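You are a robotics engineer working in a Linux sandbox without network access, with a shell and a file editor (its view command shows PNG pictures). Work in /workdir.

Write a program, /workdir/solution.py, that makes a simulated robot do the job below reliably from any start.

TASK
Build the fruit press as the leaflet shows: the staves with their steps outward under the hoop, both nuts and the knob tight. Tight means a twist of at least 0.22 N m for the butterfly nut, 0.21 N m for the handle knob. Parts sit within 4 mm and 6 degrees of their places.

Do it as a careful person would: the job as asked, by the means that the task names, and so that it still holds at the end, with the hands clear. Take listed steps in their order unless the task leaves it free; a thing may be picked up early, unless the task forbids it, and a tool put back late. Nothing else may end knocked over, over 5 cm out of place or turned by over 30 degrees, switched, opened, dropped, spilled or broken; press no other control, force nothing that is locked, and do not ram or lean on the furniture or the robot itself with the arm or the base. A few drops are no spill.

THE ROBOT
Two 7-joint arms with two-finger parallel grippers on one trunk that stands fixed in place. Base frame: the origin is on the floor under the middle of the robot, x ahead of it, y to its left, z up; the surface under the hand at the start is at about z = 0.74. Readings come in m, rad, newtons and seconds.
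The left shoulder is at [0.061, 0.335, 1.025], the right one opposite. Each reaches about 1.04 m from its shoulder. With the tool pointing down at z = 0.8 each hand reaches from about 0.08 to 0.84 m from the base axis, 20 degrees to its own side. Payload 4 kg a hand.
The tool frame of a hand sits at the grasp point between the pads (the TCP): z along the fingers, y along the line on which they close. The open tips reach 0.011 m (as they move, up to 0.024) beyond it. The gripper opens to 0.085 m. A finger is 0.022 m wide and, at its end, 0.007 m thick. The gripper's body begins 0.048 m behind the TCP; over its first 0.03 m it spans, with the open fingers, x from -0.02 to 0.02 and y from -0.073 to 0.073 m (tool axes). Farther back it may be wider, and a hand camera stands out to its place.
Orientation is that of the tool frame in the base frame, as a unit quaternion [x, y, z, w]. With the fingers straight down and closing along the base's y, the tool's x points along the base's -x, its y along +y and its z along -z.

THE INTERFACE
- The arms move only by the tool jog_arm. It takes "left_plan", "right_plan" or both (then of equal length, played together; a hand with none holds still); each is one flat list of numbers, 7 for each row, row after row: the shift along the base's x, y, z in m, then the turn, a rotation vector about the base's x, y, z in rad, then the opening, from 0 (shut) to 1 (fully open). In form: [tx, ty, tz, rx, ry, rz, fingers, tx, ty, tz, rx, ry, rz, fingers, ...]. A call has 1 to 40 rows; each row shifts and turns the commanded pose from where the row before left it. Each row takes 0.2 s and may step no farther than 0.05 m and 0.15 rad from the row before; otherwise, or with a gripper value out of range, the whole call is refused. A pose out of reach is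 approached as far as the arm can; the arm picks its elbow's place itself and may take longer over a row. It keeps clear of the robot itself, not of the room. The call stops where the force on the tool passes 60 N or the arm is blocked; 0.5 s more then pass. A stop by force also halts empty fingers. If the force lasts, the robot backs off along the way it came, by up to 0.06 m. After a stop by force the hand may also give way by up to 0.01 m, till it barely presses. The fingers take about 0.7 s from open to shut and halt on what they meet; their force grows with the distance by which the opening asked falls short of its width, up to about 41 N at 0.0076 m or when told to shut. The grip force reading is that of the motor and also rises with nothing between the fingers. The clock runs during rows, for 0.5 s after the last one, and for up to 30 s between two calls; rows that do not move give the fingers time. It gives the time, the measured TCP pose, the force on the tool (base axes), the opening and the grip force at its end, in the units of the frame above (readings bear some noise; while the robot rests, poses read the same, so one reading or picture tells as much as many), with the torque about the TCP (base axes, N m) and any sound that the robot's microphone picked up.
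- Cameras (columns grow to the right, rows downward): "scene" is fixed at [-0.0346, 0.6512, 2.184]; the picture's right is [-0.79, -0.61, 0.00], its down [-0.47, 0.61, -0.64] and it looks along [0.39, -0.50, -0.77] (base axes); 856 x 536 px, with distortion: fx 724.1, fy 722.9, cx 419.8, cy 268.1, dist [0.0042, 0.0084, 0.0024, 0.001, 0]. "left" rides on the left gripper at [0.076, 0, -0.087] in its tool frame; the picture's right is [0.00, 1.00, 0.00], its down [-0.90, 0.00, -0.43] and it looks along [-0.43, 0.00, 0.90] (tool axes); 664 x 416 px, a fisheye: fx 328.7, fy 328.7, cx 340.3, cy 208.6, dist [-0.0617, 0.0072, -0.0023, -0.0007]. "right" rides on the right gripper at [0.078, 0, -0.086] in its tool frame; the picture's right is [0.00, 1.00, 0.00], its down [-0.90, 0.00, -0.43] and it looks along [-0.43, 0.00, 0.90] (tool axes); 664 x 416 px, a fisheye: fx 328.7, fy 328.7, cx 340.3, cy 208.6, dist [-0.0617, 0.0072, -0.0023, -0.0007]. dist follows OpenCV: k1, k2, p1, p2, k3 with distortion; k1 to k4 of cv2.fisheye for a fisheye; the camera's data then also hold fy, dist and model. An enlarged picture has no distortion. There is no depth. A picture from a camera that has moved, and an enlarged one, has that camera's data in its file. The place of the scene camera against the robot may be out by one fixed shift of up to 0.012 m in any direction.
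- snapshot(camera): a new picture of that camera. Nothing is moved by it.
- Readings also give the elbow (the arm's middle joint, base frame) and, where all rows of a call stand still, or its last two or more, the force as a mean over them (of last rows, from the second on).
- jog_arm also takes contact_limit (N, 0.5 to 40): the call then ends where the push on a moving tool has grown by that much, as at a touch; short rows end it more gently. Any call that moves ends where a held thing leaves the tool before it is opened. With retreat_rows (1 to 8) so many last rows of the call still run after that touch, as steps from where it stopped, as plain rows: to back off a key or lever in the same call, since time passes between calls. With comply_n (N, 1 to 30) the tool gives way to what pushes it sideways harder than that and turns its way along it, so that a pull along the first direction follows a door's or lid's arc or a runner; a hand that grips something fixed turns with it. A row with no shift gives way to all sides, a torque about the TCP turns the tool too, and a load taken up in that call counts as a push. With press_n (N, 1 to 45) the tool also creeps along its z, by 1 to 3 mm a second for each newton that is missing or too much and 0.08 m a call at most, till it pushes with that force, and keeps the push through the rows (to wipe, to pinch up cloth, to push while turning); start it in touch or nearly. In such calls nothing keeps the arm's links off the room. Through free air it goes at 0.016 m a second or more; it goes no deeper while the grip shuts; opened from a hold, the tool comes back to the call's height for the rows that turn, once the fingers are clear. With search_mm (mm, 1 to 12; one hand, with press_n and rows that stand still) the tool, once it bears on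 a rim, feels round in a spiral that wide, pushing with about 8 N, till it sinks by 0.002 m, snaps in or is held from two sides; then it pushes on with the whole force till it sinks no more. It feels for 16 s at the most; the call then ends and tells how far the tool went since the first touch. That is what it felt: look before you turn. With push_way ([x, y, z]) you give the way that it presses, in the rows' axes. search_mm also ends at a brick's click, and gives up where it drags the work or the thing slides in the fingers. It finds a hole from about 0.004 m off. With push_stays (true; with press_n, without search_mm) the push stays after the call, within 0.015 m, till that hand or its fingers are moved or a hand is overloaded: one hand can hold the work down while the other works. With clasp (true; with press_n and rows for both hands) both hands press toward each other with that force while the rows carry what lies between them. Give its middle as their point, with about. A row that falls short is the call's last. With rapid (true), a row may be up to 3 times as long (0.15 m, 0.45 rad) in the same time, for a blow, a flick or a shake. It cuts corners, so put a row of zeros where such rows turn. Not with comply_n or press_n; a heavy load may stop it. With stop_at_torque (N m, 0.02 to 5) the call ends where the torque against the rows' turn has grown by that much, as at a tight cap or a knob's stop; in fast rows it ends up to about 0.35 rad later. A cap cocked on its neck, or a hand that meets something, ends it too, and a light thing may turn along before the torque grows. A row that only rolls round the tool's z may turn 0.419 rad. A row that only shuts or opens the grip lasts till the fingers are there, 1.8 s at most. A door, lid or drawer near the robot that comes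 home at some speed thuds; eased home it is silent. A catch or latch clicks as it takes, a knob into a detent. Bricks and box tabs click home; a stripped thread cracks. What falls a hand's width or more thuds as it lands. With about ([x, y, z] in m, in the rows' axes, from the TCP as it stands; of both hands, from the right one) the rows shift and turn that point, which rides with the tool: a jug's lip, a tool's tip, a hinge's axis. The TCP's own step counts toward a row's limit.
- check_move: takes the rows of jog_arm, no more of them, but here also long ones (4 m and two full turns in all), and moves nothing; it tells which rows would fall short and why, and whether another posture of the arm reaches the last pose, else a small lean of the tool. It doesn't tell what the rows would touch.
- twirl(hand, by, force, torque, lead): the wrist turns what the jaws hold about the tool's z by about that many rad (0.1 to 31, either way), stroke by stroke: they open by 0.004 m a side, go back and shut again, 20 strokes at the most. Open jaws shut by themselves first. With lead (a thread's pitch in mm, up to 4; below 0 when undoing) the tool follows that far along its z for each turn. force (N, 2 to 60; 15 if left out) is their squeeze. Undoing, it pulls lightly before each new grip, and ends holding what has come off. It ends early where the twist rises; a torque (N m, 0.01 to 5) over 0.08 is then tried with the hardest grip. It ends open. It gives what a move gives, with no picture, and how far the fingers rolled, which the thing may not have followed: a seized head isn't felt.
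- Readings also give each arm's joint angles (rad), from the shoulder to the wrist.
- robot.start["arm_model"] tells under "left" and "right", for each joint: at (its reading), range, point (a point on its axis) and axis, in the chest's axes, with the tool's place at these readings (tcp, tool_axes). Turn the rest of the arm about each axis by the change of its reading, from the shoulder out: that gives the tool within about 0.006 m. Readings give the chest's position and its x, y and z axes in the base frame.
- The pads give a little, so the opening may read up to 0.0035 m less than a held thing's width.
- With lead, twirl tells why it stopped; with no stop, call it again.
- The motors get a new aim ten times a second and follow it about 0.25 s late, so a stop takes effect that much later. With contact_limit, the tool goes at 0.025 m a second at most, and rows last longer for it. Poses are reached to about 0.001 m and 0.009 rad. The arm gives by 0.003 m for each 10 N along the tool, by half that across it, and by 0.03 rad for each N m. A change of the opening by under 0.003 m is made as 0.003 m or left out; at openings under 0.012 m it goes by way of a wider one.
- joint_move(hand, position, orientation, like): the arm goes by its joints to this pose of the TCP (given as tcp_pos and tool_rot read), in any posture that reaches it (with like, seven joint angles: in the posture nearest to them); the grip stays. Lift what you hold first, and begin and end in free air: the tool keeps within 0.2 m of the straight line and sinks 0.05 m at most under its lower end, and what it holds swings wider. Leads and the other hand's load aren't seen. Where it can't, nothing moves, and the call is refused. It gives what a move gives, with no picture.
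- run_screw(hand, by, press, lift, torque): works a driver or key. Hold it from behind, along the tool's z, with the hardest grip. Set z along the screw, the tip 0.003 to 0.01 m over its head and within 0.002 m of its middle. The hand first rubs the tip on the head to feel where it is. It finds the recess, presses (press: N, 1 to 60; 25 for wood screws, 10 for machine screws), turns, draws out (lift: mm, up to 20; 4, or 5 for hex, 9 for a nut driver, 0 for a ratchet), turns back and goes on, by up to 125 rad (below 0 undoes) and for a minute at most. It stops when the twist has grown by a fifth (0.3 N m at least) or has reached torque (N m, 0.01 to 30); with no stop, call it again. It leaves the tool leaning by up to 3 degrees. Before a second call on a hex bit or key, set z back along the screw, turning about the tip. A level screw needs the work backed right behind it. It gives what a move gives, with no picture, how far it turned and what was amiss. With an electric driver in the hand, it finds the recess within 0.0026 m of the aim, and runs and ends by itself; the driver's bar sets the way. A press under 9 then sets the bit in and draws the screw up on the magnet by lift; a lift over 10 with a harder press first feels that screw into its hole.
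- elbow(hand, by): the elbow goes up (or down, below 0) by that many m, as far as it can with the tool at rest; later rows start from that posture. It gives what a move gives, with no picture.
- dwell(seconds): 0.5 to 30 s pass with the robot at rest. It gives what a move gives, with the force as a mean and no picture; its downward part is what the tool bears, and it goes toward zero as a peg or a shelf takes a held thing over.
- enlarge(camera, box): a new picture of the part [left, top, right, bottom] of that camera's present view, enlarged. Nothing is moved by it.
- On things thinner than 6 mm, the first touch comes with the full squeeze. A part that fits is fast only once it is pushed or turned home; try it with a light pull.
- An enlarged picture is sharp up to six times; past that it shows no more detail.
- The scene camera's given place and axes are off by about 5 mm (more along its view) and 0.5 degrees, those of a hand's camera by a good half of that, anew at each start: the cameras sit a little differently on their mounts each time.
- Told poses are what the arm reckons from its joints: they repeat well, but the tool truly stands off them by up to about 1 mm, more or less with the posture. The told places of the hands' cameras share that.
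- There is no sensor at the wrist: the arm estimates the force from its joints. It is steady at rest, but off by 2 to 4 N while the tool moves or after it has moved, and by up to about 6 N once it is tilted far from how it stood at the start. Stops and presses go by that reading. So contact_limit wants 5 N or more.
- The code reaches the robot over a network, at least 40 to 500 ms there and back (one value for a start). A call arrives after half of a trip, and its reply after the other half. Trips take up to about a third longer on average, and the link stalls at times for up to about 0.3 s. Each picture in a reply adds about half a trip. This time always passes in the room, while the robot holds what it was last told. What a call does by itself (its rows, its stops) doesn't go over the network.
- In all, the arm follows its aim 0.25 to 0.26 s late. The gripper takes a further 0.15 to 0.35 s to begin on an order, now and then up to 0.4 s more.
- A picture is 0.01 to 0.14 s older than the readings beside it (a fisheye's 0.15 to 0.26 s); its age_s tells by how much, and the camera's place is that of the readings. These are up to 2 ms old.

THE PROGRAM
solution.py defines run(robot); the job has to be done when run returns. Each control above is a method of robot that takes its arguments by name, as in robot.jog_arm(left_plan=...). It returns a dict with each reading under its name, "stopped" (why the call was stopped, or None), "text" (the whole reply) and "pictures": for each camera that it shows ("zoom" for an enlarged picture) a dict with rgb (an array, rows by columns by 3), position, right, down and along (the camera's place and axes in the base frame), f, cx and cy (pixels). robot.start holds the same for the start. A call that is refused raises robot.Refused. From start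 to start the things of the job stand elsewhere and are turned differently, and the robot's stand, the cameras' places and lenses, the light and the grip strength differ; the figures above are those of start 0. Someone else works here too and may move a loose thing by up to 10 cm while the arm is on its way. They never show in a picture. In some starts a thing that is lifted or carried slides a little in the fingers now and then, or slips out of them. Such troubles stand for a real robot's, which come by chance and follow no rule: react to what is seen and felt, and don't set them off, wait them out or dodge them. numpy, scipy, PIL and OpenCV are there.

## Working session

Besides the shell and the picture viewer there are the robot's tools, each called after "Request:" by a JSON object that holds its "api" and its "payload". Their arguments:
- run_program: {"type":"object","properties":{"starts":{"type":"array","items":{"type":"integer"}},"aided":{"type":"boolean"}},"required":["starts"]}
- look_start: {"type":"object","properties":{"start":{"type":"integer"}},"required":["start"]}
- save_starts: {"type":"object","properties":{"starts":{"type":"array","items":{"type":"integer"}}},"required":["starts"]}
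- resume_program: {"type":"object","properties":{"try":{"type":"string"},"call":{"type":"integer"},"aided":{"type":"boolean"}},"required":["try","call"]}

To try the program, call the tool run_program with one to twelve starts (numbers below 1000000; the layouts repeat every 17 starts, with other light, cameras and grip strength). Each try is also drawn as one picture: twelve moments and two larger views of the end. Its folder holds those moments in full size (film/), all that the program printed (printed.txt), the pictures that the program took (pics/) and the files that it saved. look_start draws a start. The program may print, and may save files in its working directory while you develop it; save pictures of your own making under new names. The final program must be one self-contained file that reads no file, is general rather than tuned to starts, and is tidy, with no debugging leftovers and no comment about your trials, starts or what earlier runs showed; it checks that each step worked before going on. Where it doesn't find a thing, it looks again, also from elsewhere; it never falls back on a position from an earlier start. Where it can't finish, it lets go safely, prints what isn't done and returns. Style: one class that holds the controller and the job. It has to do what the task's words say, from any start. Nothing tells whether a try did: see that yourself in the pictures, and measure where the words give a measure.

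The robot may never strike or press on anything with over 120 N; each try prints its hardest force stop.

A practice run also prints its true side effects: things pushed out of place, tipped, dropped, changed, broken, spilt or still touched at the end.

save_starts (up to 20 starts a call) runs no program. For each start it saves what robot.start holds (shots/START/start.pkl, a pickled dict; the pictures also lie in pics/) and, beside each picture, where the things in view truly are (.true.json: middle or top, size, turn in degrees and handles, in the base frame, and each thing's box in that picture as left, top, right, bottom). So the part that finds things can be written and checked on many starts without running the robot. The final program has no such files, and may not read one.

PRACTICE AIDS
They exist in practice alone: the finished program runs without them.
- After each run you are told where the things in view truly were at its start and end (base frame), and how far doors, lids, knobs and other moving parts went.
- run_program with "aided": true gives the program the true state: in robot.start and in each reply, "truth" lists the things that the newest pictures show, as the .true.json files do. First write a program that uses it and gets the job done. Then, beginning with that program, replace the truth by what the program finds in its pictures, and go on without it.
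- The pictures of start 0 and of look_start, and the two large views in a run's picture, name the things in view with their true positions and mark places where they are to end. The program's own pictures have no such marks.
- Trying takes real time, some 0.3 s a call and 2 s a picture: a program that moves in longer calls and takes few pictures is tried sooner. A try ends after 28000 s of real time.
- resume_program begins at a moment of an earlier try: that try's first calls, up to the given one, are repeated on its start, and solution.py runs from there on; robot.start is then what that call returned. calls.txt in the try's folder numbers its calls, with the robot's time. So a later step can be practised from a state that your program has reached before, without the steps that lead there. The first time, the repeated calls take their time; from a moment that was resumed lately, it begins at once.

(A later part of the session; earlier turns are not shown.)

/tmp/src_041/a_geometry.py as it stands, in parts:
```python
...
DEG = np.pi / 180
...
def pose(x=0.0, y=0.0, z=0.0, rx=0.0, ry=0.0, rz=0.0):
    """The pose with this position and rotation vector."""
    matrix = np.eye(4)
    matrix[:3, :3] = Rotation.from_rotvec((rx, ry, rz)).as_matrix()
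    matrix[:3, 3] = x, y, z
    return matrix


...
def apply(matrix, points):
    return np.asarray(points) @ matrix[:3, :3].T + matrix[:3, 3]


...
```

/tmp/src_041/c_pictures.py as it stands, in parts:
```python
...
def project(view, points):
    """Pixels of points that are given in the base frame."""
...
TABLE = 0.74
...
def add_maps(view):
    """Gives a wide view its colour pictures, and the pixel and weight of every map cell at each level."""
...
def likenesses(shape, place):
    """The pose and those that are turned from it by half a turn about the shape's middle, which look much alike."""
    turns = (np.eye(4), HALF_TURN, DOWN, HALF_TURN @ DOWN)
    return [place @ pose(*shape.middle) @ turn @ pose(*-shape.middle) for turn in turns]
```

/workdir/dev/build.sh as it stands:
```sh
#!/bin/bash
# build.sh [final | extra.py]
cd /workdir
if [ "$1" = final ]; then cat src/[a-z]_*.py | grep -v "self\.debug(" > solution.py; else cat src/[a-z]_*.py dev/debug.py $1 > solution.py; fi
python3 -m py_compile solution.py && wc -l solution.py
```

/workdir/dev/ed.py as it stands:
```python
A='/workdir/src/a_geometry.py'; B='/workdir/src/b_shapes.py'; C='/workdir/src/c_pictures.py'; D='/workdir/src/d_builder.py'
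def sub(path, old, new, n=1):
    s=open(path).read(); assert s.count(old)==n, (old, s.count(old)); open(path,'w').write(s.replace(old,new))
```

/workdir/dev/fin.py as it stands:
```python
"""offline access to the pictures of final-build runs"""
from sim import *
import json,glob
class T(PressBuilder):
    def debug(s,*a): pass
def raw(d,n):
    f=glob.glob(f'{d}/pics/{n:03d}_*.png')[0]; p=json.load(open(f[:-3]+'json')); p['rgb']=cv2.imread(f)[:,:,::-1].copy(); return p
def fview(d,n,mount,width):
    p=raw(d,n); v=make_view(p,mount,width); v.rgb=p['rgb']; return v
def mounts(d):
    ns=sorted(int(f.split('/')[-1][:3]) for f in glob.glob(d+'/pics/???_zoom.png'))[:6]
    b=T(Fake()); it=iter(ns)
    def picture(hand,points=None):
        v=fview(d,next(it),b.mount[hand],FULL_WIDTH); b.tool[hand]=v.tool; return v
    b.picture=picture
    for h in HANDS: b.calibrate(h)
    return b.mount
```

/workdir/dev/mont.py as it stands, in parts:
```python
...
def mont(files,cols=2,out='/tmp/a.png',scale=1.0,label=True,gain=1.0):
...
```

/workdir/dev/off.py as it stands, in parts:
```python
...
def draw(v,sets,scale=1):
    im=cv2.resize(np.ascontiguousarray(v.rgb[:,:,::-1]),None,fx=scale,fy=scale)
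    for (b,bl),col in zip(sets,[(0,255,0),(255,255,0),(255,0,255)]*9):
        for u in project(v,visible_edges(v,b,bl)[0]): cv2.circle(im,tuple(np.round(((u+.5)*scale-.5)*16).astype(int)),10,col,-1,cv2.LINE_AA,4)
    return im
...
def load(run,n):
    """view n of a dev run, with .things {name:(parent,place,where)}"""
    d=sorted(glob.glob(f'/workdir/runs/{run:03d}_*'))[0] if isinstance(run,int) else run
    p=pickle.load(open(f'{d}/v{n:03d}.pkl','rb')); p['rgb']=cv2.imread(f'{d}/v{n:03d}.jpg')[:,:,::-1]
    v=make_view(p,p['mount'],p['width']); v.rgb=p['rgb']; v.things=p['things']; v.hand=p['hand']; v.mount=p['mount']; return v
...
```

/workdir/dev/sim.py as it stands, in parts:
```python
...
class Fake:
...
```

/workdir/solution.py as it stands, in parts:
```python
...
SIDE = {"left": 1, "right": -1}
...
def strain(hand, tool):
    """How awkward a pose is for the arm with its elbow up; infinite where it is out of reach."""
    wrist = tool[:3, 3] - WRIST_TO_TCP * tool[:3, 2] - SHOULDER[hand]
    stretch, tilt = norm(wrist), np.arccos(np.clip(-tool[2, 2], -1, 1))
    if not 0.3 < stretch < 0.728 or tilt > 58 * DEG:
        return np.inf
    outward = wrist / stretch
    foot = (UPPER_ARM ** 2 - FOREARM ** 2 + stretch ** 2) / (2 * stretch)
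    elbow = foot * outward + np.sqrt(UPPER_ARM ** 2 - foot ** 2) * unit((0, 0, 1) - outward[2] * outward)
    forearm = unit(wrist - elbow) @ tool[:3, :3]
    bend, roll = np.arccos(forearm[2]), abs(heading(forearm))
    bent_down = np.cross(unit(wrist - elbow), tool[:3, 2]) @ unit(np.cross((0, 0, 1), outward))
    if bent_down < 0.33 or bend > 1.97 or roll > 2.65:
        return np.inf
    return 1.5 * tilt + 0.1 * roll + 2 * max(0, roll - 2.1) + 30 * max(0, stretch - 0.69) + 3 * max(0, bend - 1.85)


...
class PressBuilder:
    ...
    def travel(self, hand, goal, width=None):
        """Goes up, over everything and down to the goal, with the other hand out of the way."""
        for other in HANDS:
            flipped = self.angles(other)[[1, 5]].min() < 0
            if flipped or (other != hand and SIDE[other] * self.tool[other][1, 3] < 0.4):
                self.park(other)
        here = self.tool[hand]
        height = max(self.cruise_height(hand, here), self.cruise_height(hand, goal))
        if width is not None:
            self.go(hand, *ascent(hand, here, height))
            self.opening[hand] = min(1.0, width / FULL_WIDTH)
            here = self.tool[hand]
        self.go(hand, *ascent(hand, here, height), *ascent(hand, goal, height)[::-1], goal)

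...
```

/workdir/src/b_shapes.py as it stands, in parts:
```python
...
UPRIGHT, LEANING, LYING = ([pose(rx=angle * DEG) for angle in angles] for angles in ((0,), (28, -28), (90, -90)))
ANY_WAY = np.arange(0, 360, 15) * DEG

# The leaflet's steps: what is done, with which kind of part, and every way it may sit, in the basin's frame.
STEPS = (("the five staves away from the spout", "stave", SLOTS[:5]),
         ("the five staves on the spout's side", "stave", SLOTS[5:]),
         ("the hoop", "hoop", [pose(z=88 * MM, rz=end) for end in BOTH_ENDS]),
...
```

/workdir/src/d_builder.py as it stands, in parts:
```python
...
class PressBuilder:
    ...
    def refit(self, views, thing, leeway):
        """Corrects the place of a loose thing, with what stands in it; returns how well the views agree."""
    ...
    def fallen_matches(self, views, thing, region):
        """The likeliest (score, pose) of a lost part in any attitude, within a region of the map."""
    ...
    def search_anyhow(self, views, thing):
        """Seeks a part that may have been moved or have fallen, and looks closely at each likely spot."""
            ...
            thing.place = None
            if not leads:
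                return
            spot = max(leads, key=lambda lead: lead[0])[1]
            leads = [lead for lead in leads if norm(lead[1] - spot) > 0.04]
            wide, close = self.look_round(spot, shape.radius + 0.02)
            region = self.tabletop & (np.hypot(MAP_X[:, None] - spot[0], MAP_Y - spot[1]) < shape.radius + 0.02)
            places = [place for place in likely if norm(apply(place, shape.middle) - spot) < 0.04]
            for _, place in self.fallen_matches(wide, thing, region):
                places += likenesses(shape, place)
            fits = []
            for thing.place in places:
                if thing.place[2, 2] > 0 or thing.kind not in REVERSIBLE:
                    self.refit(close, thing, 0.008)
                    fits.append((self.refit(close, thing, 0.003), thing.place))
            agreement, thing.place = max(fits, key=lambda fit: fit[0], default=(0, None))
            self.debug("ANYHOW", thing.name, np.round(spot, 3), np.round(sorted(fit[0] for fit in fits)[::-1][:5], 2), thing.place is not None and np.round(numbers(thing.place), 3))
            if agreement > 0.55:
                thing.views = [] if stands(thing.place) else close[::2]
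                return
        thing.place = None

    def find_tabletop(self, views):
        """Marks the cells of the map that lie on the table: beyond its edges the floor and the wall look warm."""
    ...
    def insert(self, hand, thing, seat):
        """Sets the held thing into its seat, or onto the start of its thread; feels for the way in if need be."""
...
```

View /workdir/runs/042_start12/film.png

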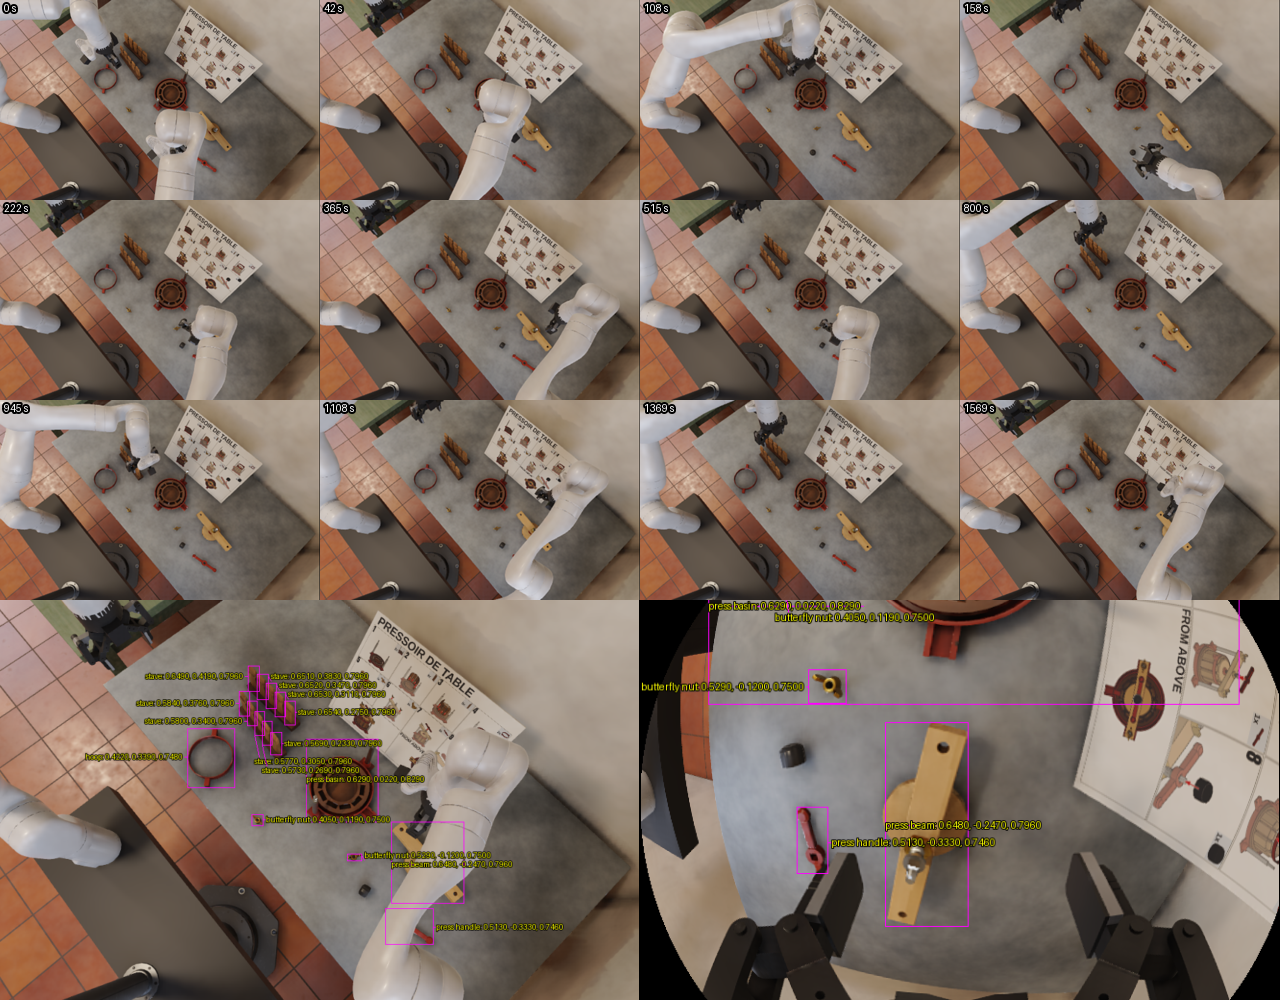

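```bash
cd /workdir; sed -n '200,300p' src/c_pictures.py; grep -nE "SEARCH knob|ANYHOW knob" runs/042_start{12,14,2}/log.txt | head -24 | cut -c1-140; grep -B12 -m1 "ANYHOW knob" runs/042_start12/log.txt | cut -c1-120; sed -n '/^def loft/,/^def lathe/p;/^def model/,/^def distances/p' src/a_geometry.py
```

```text
        clear = (~(view.fingers | outline_mask(view, known, 3))).astype(np.float32)
        for k, cells in enumerate(view.cells):
            both = cv2.remap(np.dstack((view.colours[colour] * clear, clear)), cells, None, cv2.INTER_LINEAR)
            total[k] += both[..., 0] * view.weights[k]
            weight[k] += both[..., 1] * view.weights[k]
    return total / (weight + 0.02)


def stencil(bodies):
    """At each level, square pictures that are positive inside the bodies' coloured solids and negative round them."""
    reach = max(norm(apply(place, shape.points)[:, :2], axis=1).max() for shape, place in bodies)
    steps = np.arange(-int(reach / CELL) - 7, int(reach / CELL) + 8) * CELL
    gap = np.full((len(LEVELS), len(steps), len(steps)), 1.0)
    for k, (shape, place) in itertools.product(range(len(LEVELS)), bodies):
        coloured = [solid.colour is not None for solid in shape.solids]
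        gaps = distances(shape, apply(inv(place), grid(steps, steps, [LEVELS[k]])))[:, coloured].min(1)
        gap[k] = np.minimum(gap[k], gaps.reshape(gap[k].shape))
    inside = (gap < 0) & (gap > -8 * MM)
    outside = (gap > 4 * MM) & (gap < 12 * MM) & inside.any((1, 2), keepdims=True)
    return (inside / inside.sum() - outside / outside.sum()).astype(np.float32)


def best_matches(maps, stencils, yaws, allowed, count):
    """The best few (score, pose) of stencils on maps, at least 2 cm apart."""
    middle = (stencils.shape[1] - 1) / 2
    best, best_yaw = np.full(allowed.shape, -1, np.float32), np.zeros(allowed.shape)
    for yaw in yaws:
        turn = cv2.getRotationMatrix2D((middle, middle), yaw / DEG, 1)
        score = sum(cv2.filter2D(level, -1, cv2.warpAffine(kernel, turn, kernel.shape), borderType=cv2.BORDER_CONSTANT)
                    for level, kernel in zip(maps, stencils) if kernel.any())
        best_yaw[score > best] = yaw
        best = np.maximum(best, score)
    best[~allowed] = -1
    matches = []
    for _ in range(count):
        row, column = np.unravel_index(best.argmax(), best.shape)
        matches.append((float(best[row, column]), pose(MAP_X[row], MAP_Y[column], TABLE, rz=best_yaw[row, column])))
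        cv2.circle(best, (int(column), int(row)), 10, -1, -1)
    return matches


def colour_evidence(view, colour, known, tabletop):
    """A picture that is 1 on this colour and -1 on others, and 0 off the table and wherever known bodies are."""
    columns, rows = view.cells[0][tabletop & (view.weights[0] > 0)].round().astype(int).T
    free = np.zeros(view.fingers.shape, np.uint8)
    free[rows, columns] = 1
    free = cv2.morphologyEx(free, cv2.MORPH_CLOSE, np.ones((5, 5), np.uint8)) > 0
    free &= ~(view.fingers | outline_mask(view, known, 1))
    return ((2 * view.colours[colour] - 1) * free).astype(np.float32)


def outline_scores(views, evidence, surface, positions, turns):
    """For many poses at once, how much more of the sought colour than of others their outlines enclose."""
    points, normals = (np.swapaxes(turns.as_matrix() @ vectors.T, 1, 2) for vectors in surface)
    points = points + positions[:, None]
    scores = -np.maximum(TABLE - 2 * MM - points[..., 2].min(1), 0) / 0.03
    for view, picture in zip(views, evidence):
        pixels = project(view, points.reshape(-1, 3)).reshape(len(points), -1, 2).astype(np.float32)
        facing = np.maximum((normals * unit(view.camera[:3, 3] - positions)[:, None]).sum(2), 0)
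        scores += (cv2.remap(picture, pixels, None, cv2.INTER_LINEAR) * facing).mean(1) * 4 / len(views)
    return scores


def fit_outline(views, evidence, shape, seeds, random):
    """Poses in any attitude whose outlines enclose the colour best, bred from random ones that touch the seeds."""
    points, normals = skin(shape, 260)
    surface = points - shape.middle, normals
    turns = Rotation.from_quat(random.normal(size=(1500, 4)))
    positions = random.choice(seeds, len(turns)) - turns.apply(random.choice(surface[0], len(turns)))
    scores = outline_scores(views, evidence, surface, positions, turns)
    for count, rounds, step in ((300, 20, 0.5), (100, 40, 0.3), (40, 80, 0.15), (20, 60, 0.05)):
        best = np.argsort(-scores)[:count]
        positions, turns, scores = positions[best], turns[best], scores[best]
        for _ in range(rounds):
            change = random.normal(size=(count, 6)) * step * random.random((count, 6)) ** 2
            tried = positions + change[:, :3] * shape.radius / 2, turns * Rotation.from_rotvec(2 * change[:, 3:])
            gained = outline_scores(views, evidence, surface, *tried)
            better = (gained > scores)[:, None]
            positions, scores = np.where(better, tried[0], positions), np.maximum(gained, scores)
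            turns = Rotation.from_quat(np.where(better, tried[1].as_quat(), turns.as_quat()))
    found = []
    for k in np.argsort(-scores):
        place = pose(*positions[k], *turns[k].as_rotvec()) @ pose(*-shape.middle)
        if all(norm(np.abs(place[:3, :3].T @ other[:3, :3]) - np.eye(3)) > 0.3
               or norm(apply(place, shape.middle) - apply(other, shape.middle)) > 0.008 for _, other in found):
            found.append((scores[k], place))
    return found[:3]


def likenesses(shape, place):
    """The pose and those that are turned from it by half a turn about the shape's middle, which look much alike."""
    turns = (np.eye(4), HALF_TURN, DOWN, HALF_TURN @ DOWN)
    return [place @ pose(*shape.middle) @ turn @ pose(*-shape.middle) for turn in turns]


runs/042_start12/log.txt:79:SEARCH knob views 31 36
runs/042_start12/log.txt:83:    ANYHOW knob [ 0.489 -0.201  0.752] [0.39 0.38 0.37 0.36 0.36] [ 0.49  -0.204  0.743 -0.183  0.122  1.749]
runs/042_start12/log.txt:89:    ANYHOW knob [0.596 0.228 0.751] [0.33 0.29 0.26 0.26 0.26] [ 0.571  0.232  0.762  1.061 -2.943 -0.013]
runs/042_start12/log.txt:95:    ANYHOW knob [ 0.685 -0.296  0.751] [0.04] [ 0.689 -0.297  0.74   0.     0.     0.303]
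runs/042_start12/log.txt:108:SEARCH knob views 55 60
runs/042_start12/log.txt:112:    ANYHOW knob [ 0.489 -0.203  0.751] [0.4  0.38 0.38 0.38 0.37] [ 0.489 -0.202  0.763  1.159  2.799 -0.173]
runs/042_start12/log.txt:118:    ANYHOW knob [0.584 0.236 0.751] [0.4  0.4  0.4  0.39 0.38] [ 0.571  0.233  0.762  0.514  3.025 -0.174]
runs/042_start12/log.txt:124:    ANYHOW knob [ 0.687 -0.205  0.751] [0.2  0.2  0.16 0.15 0.14] [ 0.677 -0.219  0.76  -0.492 -2.178  1.21 ]
runs/042_start12/log.txt:140:SEARCH knob views 79 84
runs/042_start12/log.txt:144:    ANYHOW knob [ 0.489 -0.201  0.752] [0.44 0.38 0.37 0.37 0.37] [ 0.489 -0.204  0.762  0.037  3.077  0.055]
runs/042_start12/log.txt:148:    ANYHOW knob [ 0.686 -0.296  0.751] [0.05] [ 0.688 -0.294  0.74  -0.     0.     0.292]
runs/042_start12/log.txt:152:    ANYHOW knob [ 0.689 -0.198  0.751] [0.18 0.16 0.15 0.15 0.15] [ 0.661 -0.227  0.755  1.353  1.383  2.306]
runs/042_start12/log.txt:165:SEARCH knob views 103 108
runs/042_start12/log.txt:169:    ANYHOW knob [ 0.489 -0.203  0.751] [0.41 0.4  0.37 0.37 0.36] [ 0.491 -0.204  0.746 -0.099 -0.006  2.048]
runs/042_start12/log.txt:175:    ANYHOW knob [0.581 0.231 0.751] [0.3  0.29 0.28 0.28 0.26] [ 0.572  0.225  0.742  0.043 -0.114  0.672]
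runs/042_start12/log.txt:181:    ANYHOW knob [ 0.688 -0.205  0.751] [0.15 0.14 0.14 0.13 0.13] [ 0.669 -0.217  0.762 -1.597 -2.682 -0.23 ]
runs/042_start12/log.txt:197:SEARCH knob views 127 132
runs/042_start12/log.txt:201:    ANYHOW knob [ 0.489 -0.201  0.751] [0.41 0.4  0.38 0.38 0.38] [ 0.491 -0.204  0.746 -0.118  0.083  3.103]
runs/042_start12/log.txt:205:    ANYHOW knob [ 0.683 -0.294  0.751] [0.06] [ 0.688 -0.295  0.74  -0.    -0.    -0.028]
runs/042_start12/log.txt:211:    ANYHOW knob [0.598 0.228 0.751] [0.4  0.4  0.31 0.28 0.23] [ 0.57   0.225  0.74   0.    -0.     1.196]
runs/042_start12/log.txt:240:SEARCH knob views 151 156
runs/042_start12/log.txt:244:    ANYHOW knob [ 0.489 -0.203  0.751] [0.37 0.36 0.36 0.35 0.34] [ 0.489 -0.203  0.763  1.635  2.532  0.21 ]
runs/042_start12/log.txt:248:    ANYHOW knob [ 0.686 -0.207  0.75 ] [0.18 0.18 0.18 0.16 0.14] [ 0.676 -0.218  0.76  -0.646 -2.2    1.343]
runs/042_start12/log.txt:252:    ANYHOW knob [ 0.683 -0.301  0.751] [0.05] [ 0.687 -0.299  0.74  -0.    -0.     0.005]
#84 t189 jog_a r n14  [0.4793, -0.1006, 1.0798] F [-0.2, 0.2, -1.0] w 0.0848 q 0.4 0.4 -0.1 1.2 0.1 1.5 -2.1 el 1.41 
#86 t192 jog_a r n11  [0.6003, -0.3298, 1.0497] F [-0.2, -0.3, -0.4] w 0.0848 q -0.0 0.6 -0.0 1.1 0.0 1.5 -1.6 el 1.38 
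#88 t196 jog_a r n11  [0.4501, -0.5004, 1.0806] F [0.5, 1.8, 0.4] w 0.0848 q -0.4 0.3 0.0 1.4 -0.0 1.4 -1.2 el 1.43 
#90 t199 jog_a l n9  [0.4197, 0.4798, 1.0801] F [0.4, -0.7, -0.7] w 0.0848 q -0.8 0.2 -0.5 1.5 0.1 1.4 -1.3 el 1.44 
#91 t200 jog_a l n2  [0.4201, 0.4798, 1.08] F [0.5, -0.6, -0.8] w 0.0848 q -0.8 0.2 -0.5 1.5 0.1 1.4 -1.3 el 1.44 
#92 t204 jog_a l n15  [0.4807, 0.0499, 1.0793] F [-1.9, 0.3, 0.7] w 0.0848 q 0.2 0.6 -0.7 1.1 0.3 1.6 -2.4 el 1.39 
#94 t207 jog_a l n11  [0.6006, 0.271, 1.0508] F [-1.7, -0.7, 0.8] w 0.0848 q -0.2 0.6 -0.6 1.0 0.4 1.6 -1.9 el 1.36 
#96 t211 jog_a l n11  [0.4505, 0.4699, 1.0801] F [0.5, -1.2, 0.3] w 0.0848 q -0.8 0.3 -0.6 1.4 0.2 1.4 -1.4 el 1.43 
SEARCH knob views 31 36
#98 t217 jog_a r n12  [0.5043, -0.2479, 0.9529] F [-1.3, -1.3, -0.8] w 0.0848 q 0.1 0.4 -0.2 1.6 0.1 1.1 -1.5 el 1.41 
#101 t222 jog_a r n17  [0.5367, -0.1858, 0.9533] F [-0.6, -1.9, -1.2] w 0.0848 q -0.0 0.6 -0.6 1.4 0.3 1.2 -0.3 el 1.38 
#104 t228 jog_a r n17  [0.4743, -0.1536, 0.9538] F [0.9, 0.8, -1.5] w 0.0848 q -0.2 0.6 -1.0 1.6 0.5 1.2 1.0 el 1.37 
    ANYHOW knob [ 0.489 -0.201  0.752] [0.39 0.38 0.37 0.36 0.36] [ 0.49  -0.204  0.743 -0.183  0.122  1.749]
def loft(sections, colour=None, rims=None, sides=True, hole=False, solid=True, rounded=False, turn=0.0):
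    """A convex body (or a hole) through cross-sections that run counter-clockwise, from the bottom up.

    Its edges are rows of: start, end, the normals of both faces, and whether it shows only as an outline.
    """
    here = apply(pose(rz=turn), np.array(sections) * MM)
    ahead = np.roll(here, -1, 1)
    count = here.shape[1]
    walls = unit(np.cross((ahead - here)[:-1] + (ahead - here)[1:], np.diff(here + ahead, axis=0)))
    walls *= -1 if hole else 1
    lid = np.tile(unit(np.cross(here[-1], ahead[-1]).sum(0)), (1, count, 1))
    faces = np.concatenate((walls[:1] if hole else -lid, walls, lid))
    edges = [np.zeros((0, 13))]
    for k in range(len(here)) if rims is None else rims:
        edges.append(np.column_stack((here[k], ahead[k], faces[k], faces[k + 1], np.full(count, rounded))))
    for k in range(len(walls) if sides and not hole else 0):
        edges.append(np.column_stack((here[k], here[k + 1], walls[k], np.roll(walls[k], 1, 0),
                                      np.full(count, count > 12))))
    corners = here[:, ::max(1, count // 24)].reshape(-1, 3) if solid and not hole else None
    return Record(edges=np.vstack(edges), corners=corners, colour=colour)


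def box(x0, x1, y0, y1, z0, z1, colour=None, **options):
    return loft([rectangle(x0, x1, y0, y1, z) for z in (z0, z1)], colour, **options)


def lathe(profile, colour=None, x=0.0, corners=48, **options):
def model(pieces, spacing=2.0):
    """Joins pieces: points along their edges for the pictures, and convex hulls for sight and clearance."""
    edges = np.vstack([piece.edges for piece in pieces])
    counts = np.maximum(1, np.round(norm(edges[:, 3:6] - edges[:, :3], axis=1) / (spacing * MM))).astype(int)
    along = np.concatenate([(np.arange(count) + 0.5) / count for count in counts])
    edges = np.repeat(edges, counts, 0)
    spans = edges[:, 3:6] - edges[:, :3]
    solids = [piece for piece in pieces if piece.corners is not None]
    hulls = [np.unique(ConvexHull(piece.corners).equations.round(6), axis=0) for piece in solids]
    points = edges[:, :3] + along[:, None] * spans
    low, high = points.min(0), points.max(0)
    bulk = np.vstack([points, *(piece.corners for piece in solids), strewn(solids, 3 * spacing * MM)[0]])
    bulk = bulk[np.unique(np.floor(bulk / (4 * MM)), axis=0, return_index=True)[1]]
    return Record(points=points, tangents=unit(spans), normals=edges[:, 6:12].reshape(-1, 2, 3),
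                  smooth=edges[:, 12] > 0, solids=solids, bulk=bulk, planes=np.vstack(hulls),
                  firsts=np.cumsum([0] + [len(hull) for hull in hulls[:-1]]),
                  low=low, high=high, middle=(low + high) / 2, radius=norm(high - low) / 2)


def distances(shape, points):
```

```bash
cd /workdir/dev; cat > /tmp/kn.py <<'E'
import sys,os; sys.path.insert(0,'/workdir/dev'); os.chdir('/workdir/dev')
from fin import *
def case(d,ns):
    vs=[load(d,n) for n in ns]; b=T(Fake())
    for k,t in vs[0].things.items(): b.things[k].parent,b.things[k].place=t[:2]
    return b,vs,b.things['knob']
ims=[]
for d,ns,spot in (('../runs/042_start12',(38,40,42),(.489,-.202)),):
    b,vs,th=case(d,ns); res=[]; t0=time.time()
    for yaw in range(0,360,30):
        th.place=pose(*spot,TABLE+.015,rz=yaw*DEG)@pose(rx=np.pi/2)@pose(*-th.shape.middle)
        b.refit(vs,th,.008); res.append((b.refit(vs,th,.003),th.place)); print(yaw,round(res[-1][0],2),np.round(th.place[:3,2],2),np.round(apply(th.place,th.shape.middle),3))
    print(time.time()-t0)
    ag,P=max(res,key=lambda r:r[0])
    for v in vs:
        u=project(v,apply(P,[th.shape.middle]))[0].astype(int); u=np.clip(u,170,494)
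        raw_=np.clip(v.rgb[:,:,::-1]*1.0,0,255).astype(np.uint8)
        ims+=[raw_[u[1]-170:u[1]+170,u[0]-170:u[0]+170],draw(v,[([(th.shape,P)],[])])[u[1]-170:u[1]+170,u[0]-170:u[0]+170]]
mont(ims[::2]+ims[1::2],3,scale=1.3)
E
python3 /tmp/kn.py
```

```text
0 0.36 [ 0.05 -1.   -0.05] [ 0.49 -0.2   0.76]
30 0.36 [ 0.45 -0.89  0.06] [ 0.49 -0.2   0.76]
60 0.25 [ 0.88 -0.48  0.02] [ 0.49 -0.2   0.76]
90 0.27 [ 0.97 -0.02 -0.25] [ 0.49 -0.2   0.76]
120 0.32 [ 0.83  0.46 -0.31] [ 0.49 -0.2   0.76]
150 0.28 [ 0.5   0.86 -0.04] [ 0.49 -0.2   0.76]
180 0.56 [-0.2   0.98  0.  ] [ 0.49 -0.2   0.76]
210 0.32 [-0.44  0.89 -0.09] [ 0.49 -0.2   0.76]
240 0.25 [-0.86  0.49  0.12] [ 0.49 -0.2   0.76]
270 0.3 [-0.95 -0.02 -0.3 ] [ 0.49 -0.2   0.76]
300 0.32 [-0.85 -0.49 -0.21] [ 0.49 -0.2   0.76]
330 0.26 [-0.51 -0.86 -0.01] [ 0.49 -0.2   0.76]
1.9736709594726562
```

View /tmp/a.png

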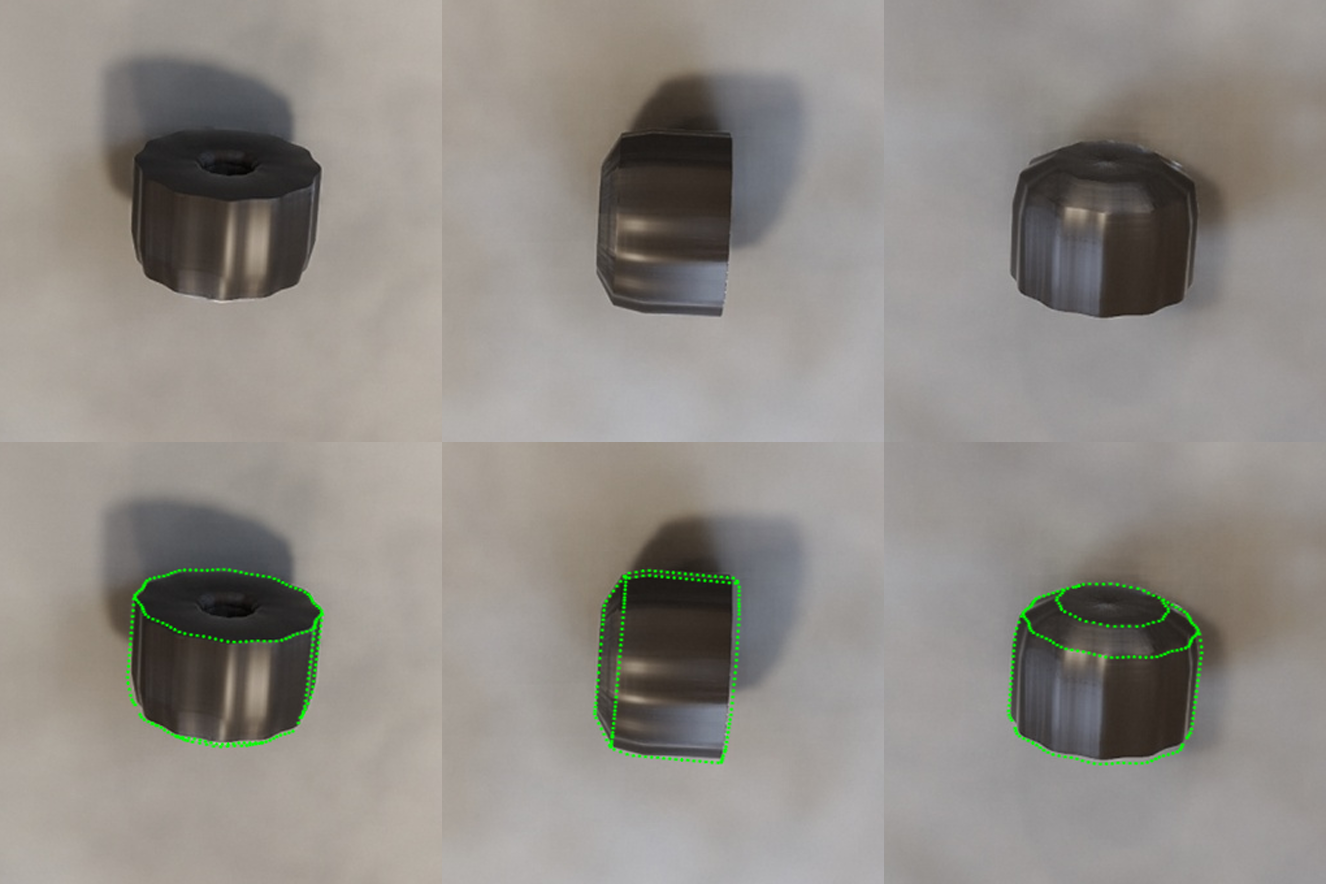

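```bash
cd /workdir/dev; python3 - <<'E'
from ed import *
sub(D,'''            for _, place in self.fallen_matches(wide, thing, region):
                places += likenesses(shape, place)
''','''            for _, place in self.fallen_matches(wide, thing, region):
                places += likenesses(shape, place)
            if thing.kind == "knob" and places:
                places += [pose(*apply(places[-1], shape.middle)) @ turn @ pose(*-shape.middle) for turn in ON_LOBES]
''')
sub(B,'''ANY_WAY = np.arange(0, 360, 15) * DEG
''','''ANY_WAY = np.arange(0, 360, 15) * DEG

# The knob is too round for its outline to tell how it lies, so every way of resting on two lobes is tried.
ON_LOBES = [pose(rz=yaw) @ LYING[0] @ pose(rz=15 * DEG) for yaw in ANY_WAY]
''')
E
cat > /tmp/kn.py <<'E'
import sys,os,re; sys.path.insert(0,'/workdir/dev'); os.chdir('/workdir/dev')
from fin import *
class U(T):
    def debug(s,*a): print('   ',*a)
for d,first in (('../runs/042_start12',31),('../runs/042_start12',55),('../runs/042_start14',None),('../runs/042_start2',None)):
    firsts=[first] if first else [int(x) for x in re.findall(r'SEARCH knob views (\d+)',open(d+'/log.txt').read())]
    for first in firsts:
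        vs=[add_maps(load(d,n)) for n in range(first,first+6)]; b=U(Fake())
        for k,t in load(d,first+6).things.items(): b.things[k].parent,b.things[k].place=t[:2]
        b.find_tabletop(vs); th=b.things['knob']; th.place=None; n=[first+6]
        def look(spot,r):
            w=[load(d,k) for k in range(n[0],n[0]+6)]; n[0]+=6
            return [add_maps(v) for v in w[::2]],w[1::2]
        b.look_round=look; t0=time.time(); print(d,first)
        try: b.search_anyhow(vs,th)
        except Exception as e: print(repr(e))
        print('  ->',th.place is not None and np.round(th.place[:3,2],2),round(time.time()-t0))
E
python3 /tmp/kn.py
```

```text
../runs/042_start12 31
    ANYHOW knob [ 0.49 -0.2   0.75] [0.59 0.54 0.46 0.44 0.44] [ 0.49 -0.21  0.76  0.04 -2.05 -1.93]
  -> [-0.25  0.97 -0.03] 9
../runs/042_start12 55
    ANYHOW knob [ 0.49 -0.2   0.75] [0.6  0.52 0.48 0.47 0.4 ] [ 0.49 -0.21  0.76  0.06 -2.04 -1.95]
  -> [-0.26  0.97 -0.02] 9
../runs/042_start14 36
    ANYHOW knob [ 0.41 -0.42  0.75] [0.7  0.7  0.7  0.7  0.69] [ 0.41 -0.42  0.74 -0.   -0.    0.19]
  -> [-0.  0.  1.] 7
../runs/042_start14 51
    ANYHOW knob [ 0.52 -0.27  0.76] [0.64 0.64 0.6  0.51 0.49] [ 0.52 -0.26  0.76  0.66 -1.73  1.73]
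  -> [-0.07 -1.    0.03] 7
../runs/042_start2 31
    ANYHOW knob [ 0.55 -0.29  0.75] [0.82 0.81 0.81 0.81 0.66] [ 0.55 -0.29  0.76 -2.61  1.69 -0.03]
  -> [ 0.03  0.01 -1.  ] 7
../runs/042_start2 43
    ANYHOW knob [ 0.56 -0.27  0.76] [0.86 0.84 0.58 0.49 0.48] [ 0.56 -0.27  0.76  1.72  2.61  0.03]
  -> [ 0.03  0.01 -1.  ] 9
../runs/042_start2 61
    ANYHOW knob [ 0.43 -0.02  0.75] [0.59 0.52 0.48 0.48 0.47] [ 0.44 -0.01  0.76  1.18 -1.02 -0.62]
  -> [-0.89 -0.45  0.05] 9
../runs/042_start2 81
    ANYHOW knob [ 0.43 -0.01  0.75] [0.57 0.56 0.54 0.47 0.47] [ 0.44 -0.01  0.76  1.17 -1.04 -0.59]
  -> [-0.89 -0.45  0.03] 9
```

```bash
cd /workdir/dev; python3 - <<'E'
from ed import *
sub(D,'''            if agreement > 0.55:
''','''            if agreement > (0.5 if thing.kind == "knob" else 0.55):
''')
E
cd ..; for s in 2 16; do grep -B7 "SETBACK.*fell short" runs/042_start$s/log.txt | cut -c1-190; echo; done;  grep -B7 "SETBACK.*missed" runs/042_start7/log.txt | cut -c1-190
```

```text
#188 t387 jog_a r n36  [0.7059, -0.5652, 0.9568] F [2.6, 1.7, -0.6] w 0.0852 q -0.4 1.2 -0.7 0.3 0.6 1.8 -1.6 el 1.2 
#191 t392 jog_a r n17  [0.7194, -0.5167, 0.9562] F [1.2, 0.6, -1.2] w 0.0852 q -0.4 1.2 -0.8 0.3 0.7 1.8 -0.1 el 1.2 
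#194 t396 jog_a r n17  [0.7329, -0.4683, 0.9566] F [2.4, -0.6, -0.1] w 0.0852 q -0.3 1.2 -0.8 0.2 0.8 1.8 1.4 el 1.19 
    ANYHOW knob [ 0.724 -0.517  0.751] [0.03] [ 0.72  -0.52   0.74   0.    -0.     0.006]
#197 t403 jog_a r n27  [0.7442, -0.3534, 0.9566] F [2.0, 0.4, -0.5] w 0.0852 q -0.1 1.1 -0.7 0.3 0.6 1.8 -1.6 el 1.2 
#200 t405 jog_a r n17  [0.7545, -0.3521, 0.9565] F [1.1, 0.7, -0.1] w 0.0852 q -0.0 1.2 -0.7 0.1 0.7 1.9 -1.5 el 1.17 
  took 76
    SETBACK the right hand fell short

#156 t359 jog_a r n5  [0.5674, -0.4459, 0.8126] F [0.9, 2.3, -1.0] w 0.042 q -0.7 0.8 -0.5 1.6 0.1 0.7 -0.3 el 1.32 
    v57 fit knob+0 ag 0.97 n 169 d [-0.6  2.3 -0.3 -4.7 -8.   4.4]
STATE knob axis [-0.87  0.49 -0.  ] x [ 0.49  0.87 -0.  ] [ 0.578 -0.446  0.755]
#158 t362 jog_a l n2  [0.4495, 0.4694, 1.08] F [-1.2, 0.4, 0.2] w 0.0852 q -0.9 0.3 -0.8 1.4 0.2 1.5 -1.5 el 1.42 
#159 t368 jog_a l n25  [0.5463, -0.4166, 0.9566] F [-2.5, 5.3, 2.6] w 0.0508 q 0.9 1.2 -0.8 0.3 1.0 1.0 -0.8 el 1.17 
    v58 fit knob+0 ag 0.66 n 169 d [  0.1   0.4  -1.9 -64.4   3.4  -1. ]
#161 t372 jog_a l n6  [0.5656, -0.4309, 0.9013] F [-6.9, 21.0, 23.7] w 0.076 q 0.8 1.3 -0.8 0.6 1.1 0.7 -0.9 el 1.16 
    SETBACK the left hand fell short

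#129 t269 jog_a l n6  [0.4925, -0.2278, 0.8697] F [0.4, 0.7, -1.6] w 0.0472 q 1.0 1.1 -0.5 0.9 1.3 1.4 -2.0 el 1.21 
    v49 fit knob+0 ag 0.84 n 96 d [ 0.2 -0.1  2.1  9.7  7.2  3.2]
#131 t271 jog_a l n6  [0.4927, -0.2285, 0.804] F [-0.7, 1.3, -1.2] w 0.0472 q 1.0 1.2 -0.5 1.0 1.3 1.3 -2.1 el 1.17 
    v50 fit knob+0 ag 0.55 n 96 d [-0.3  0.1  2.1 -1.9 -7.2  2.3]
#133 t274 jog_a l n3 {'contact_limit': 12} [0.4933, -0.2278, 0.7691] F [-1.1, 0.2, -0.9] w 0.0472 q 1.0 1.3 -0.5 1.0 1.4 1.3 -2.1 el 1.15 
#134 t276 jog_a l n1  [0.4933, -0.2278, 0.7694] F [-1.0, 0.1, -0.9] w 0.0 q 1.0 1.3 -0.5 1.0 1.4 1.3 -2.1 el 1.15 
#135 t278 jog_a l n1  [0.4933, -0.2278, 0.7694] F [-1.1, 0.1, -0.9] w 0.0472 q 1.0 1.3 -0.5 1.0 1.4 1.3 -2.1 el 1.15 
    SETBACK the fingers missed the knob
```

```bash
cd /workdir/dev; python3 - <<'E'
from ed import *
sub(D,'''            if flipped or (other != hand and SIDE[other] * self.tool[other][1, 3] < 0.4):
''','''            if flipped or (other != hand and norm((self.tool[other] - self.PARK[other])[:3, 3]) > 0.06):
''')
sub(B,'''    if not 0.3 < stretch < 0.728 or tilt > 58 * DEG:
''','''    if not 0.3 < stretch < 0.728 or tilt > 58 * DEG or SIDE[hand] * tool[1, 3] < -0.32:
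''')
sub(B,'''infinite where it is out of reach."""''','''infinite where it is out of reach or bounds."""''')
E
(OMP_NUM_THREADS=1 python3 sim.py 0 1 2 3 4 5 6 7 8 > /tmp/s0.txt 2>&1 & OMP_NUM_THREADS=1 python3 sim.py 9 10 11 12 13 14 15 16 > /tmp/s1.txt 2>&1; wait); cat /tmp/s0.txt /tmp/s1.txt | grep -v "^The press is built" | cut -c1-200; grep -c "is built" /tmp/s0.txt /tmp/s1.txt; cd ..; dev/build.sh final; awk 'length>120' solution.py; python3 -m pyflakes solution.py 2>/dev/null; dev/build.sh
```

```text
0 edge 0.39  [hoop r ->[0.48 0.1 ]] <drag [-0.18  0.08] L0.609 R0.510> sR25 sR25 sR18 sR12 sL sL sL sL sL [stave 10 l ->[0.63 0.31]] sL hR bR6 nR nR hR kR 7.6
1 edge 0.40  [handle r ->[ 0.52 -0.26]] <drag [-0.16  0.05] L0.612 R0.529> sL25 sL18 sL12 sL6 sL sL sL sL sL sL hL bR6 nR nR hR kR 8.8
2 edge 0.39  <drag [-0.06  0.06] L0.612 R0.567> sL12 sL sL sL sL sL sL sL sL sL hR bR6 nR nR hR kR 7.4
3 edge 0.34  [nut 2 r ->[0.4  0.01]] <drag [-0.13  0.03] L0.612 R0.486> sL6 sL sL sL sL sL sL sL sR sL hR bR6 nL nR hR kR 9.1
4 edge 0.36  <drag [-0.12  0.  ] L0.510 R0.584> sL6 sL sL sL sL sL sL sL sL sL hR bR6 nR nL hR25 kR 7.8
5 edge 0.34  sL sL sL sL sL sL sL sL sL sL hR bR6 nR nL hR kR 6.3
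6 edge 0.42  <drag [-0.09  0.  ] L0.615 R0.585> sL sL sL sL sL sL sL sL sL sL hL bR6 nR nR hR kR 7.9
7 edge 0.41  <drag [-0.04 -0.01] L0.610 R0.581> sL sL sL sL sL sL sL sL sL sL hR bR6 nL nR hR kR 7.6
8 edge 0.34  <drag [-0.05  0.04] L0.610 R0.482> sL sL sL sL sL sL sL sL sR sR hR bR6 nR nR hR kR 9.6
9 edge 0.33  sL sL sL sL sL sL sL sL sL sL hR bR6 nR nL hR kR 7.0
10 edge 0.37  <drag [-0.07  0.03] L0.615 R0.614> sL sL sL sL sL sL sL sL sL sL hL bR12 nR nR hR kR 7.4
11 edge 0.33  <drag [-0.14  0.04] L0.573 R0.491> sL sL sL sL sL sL sL sL sL sL hR bR6 nL nR hL kR 9.3
12 edge 0.34  <drag [-0.1  -0.04] L0.576 R0.573> sL sL sL sL sL sL sL sL sL sL hR bR6 nL nL hR kR 7.8
13 edge 0.43  [handle r ->[ 0.52 -0.2 ]] [nut 1 r ->[0.49 0.1 ]] <drag [-0.11 -0.05] L0.607 R0.569> sL sL sL sL sL sL sL sL sL sL hL bR6 nR nR hR kR 8.9
14 edge 0.33  sL sL sL sL sL sL sL sR sR sL hL bR6 nR nR hR kR 7.7
15 edge 0.38  <drag [-0.07 -0.01] L0.604 R0.572> sL sL sL sL sL sL sL sL sL sL hL bR6 nR nR hR kR 7.9
16 edge 0.33  sL sL sL sL sL sL sL sL sL sL hR bR25 nR nR hR kR 7.0
/tmp/s0.txt:9
/tmp/s1.txt:8
1699 solution.py
1767 solution.py
```

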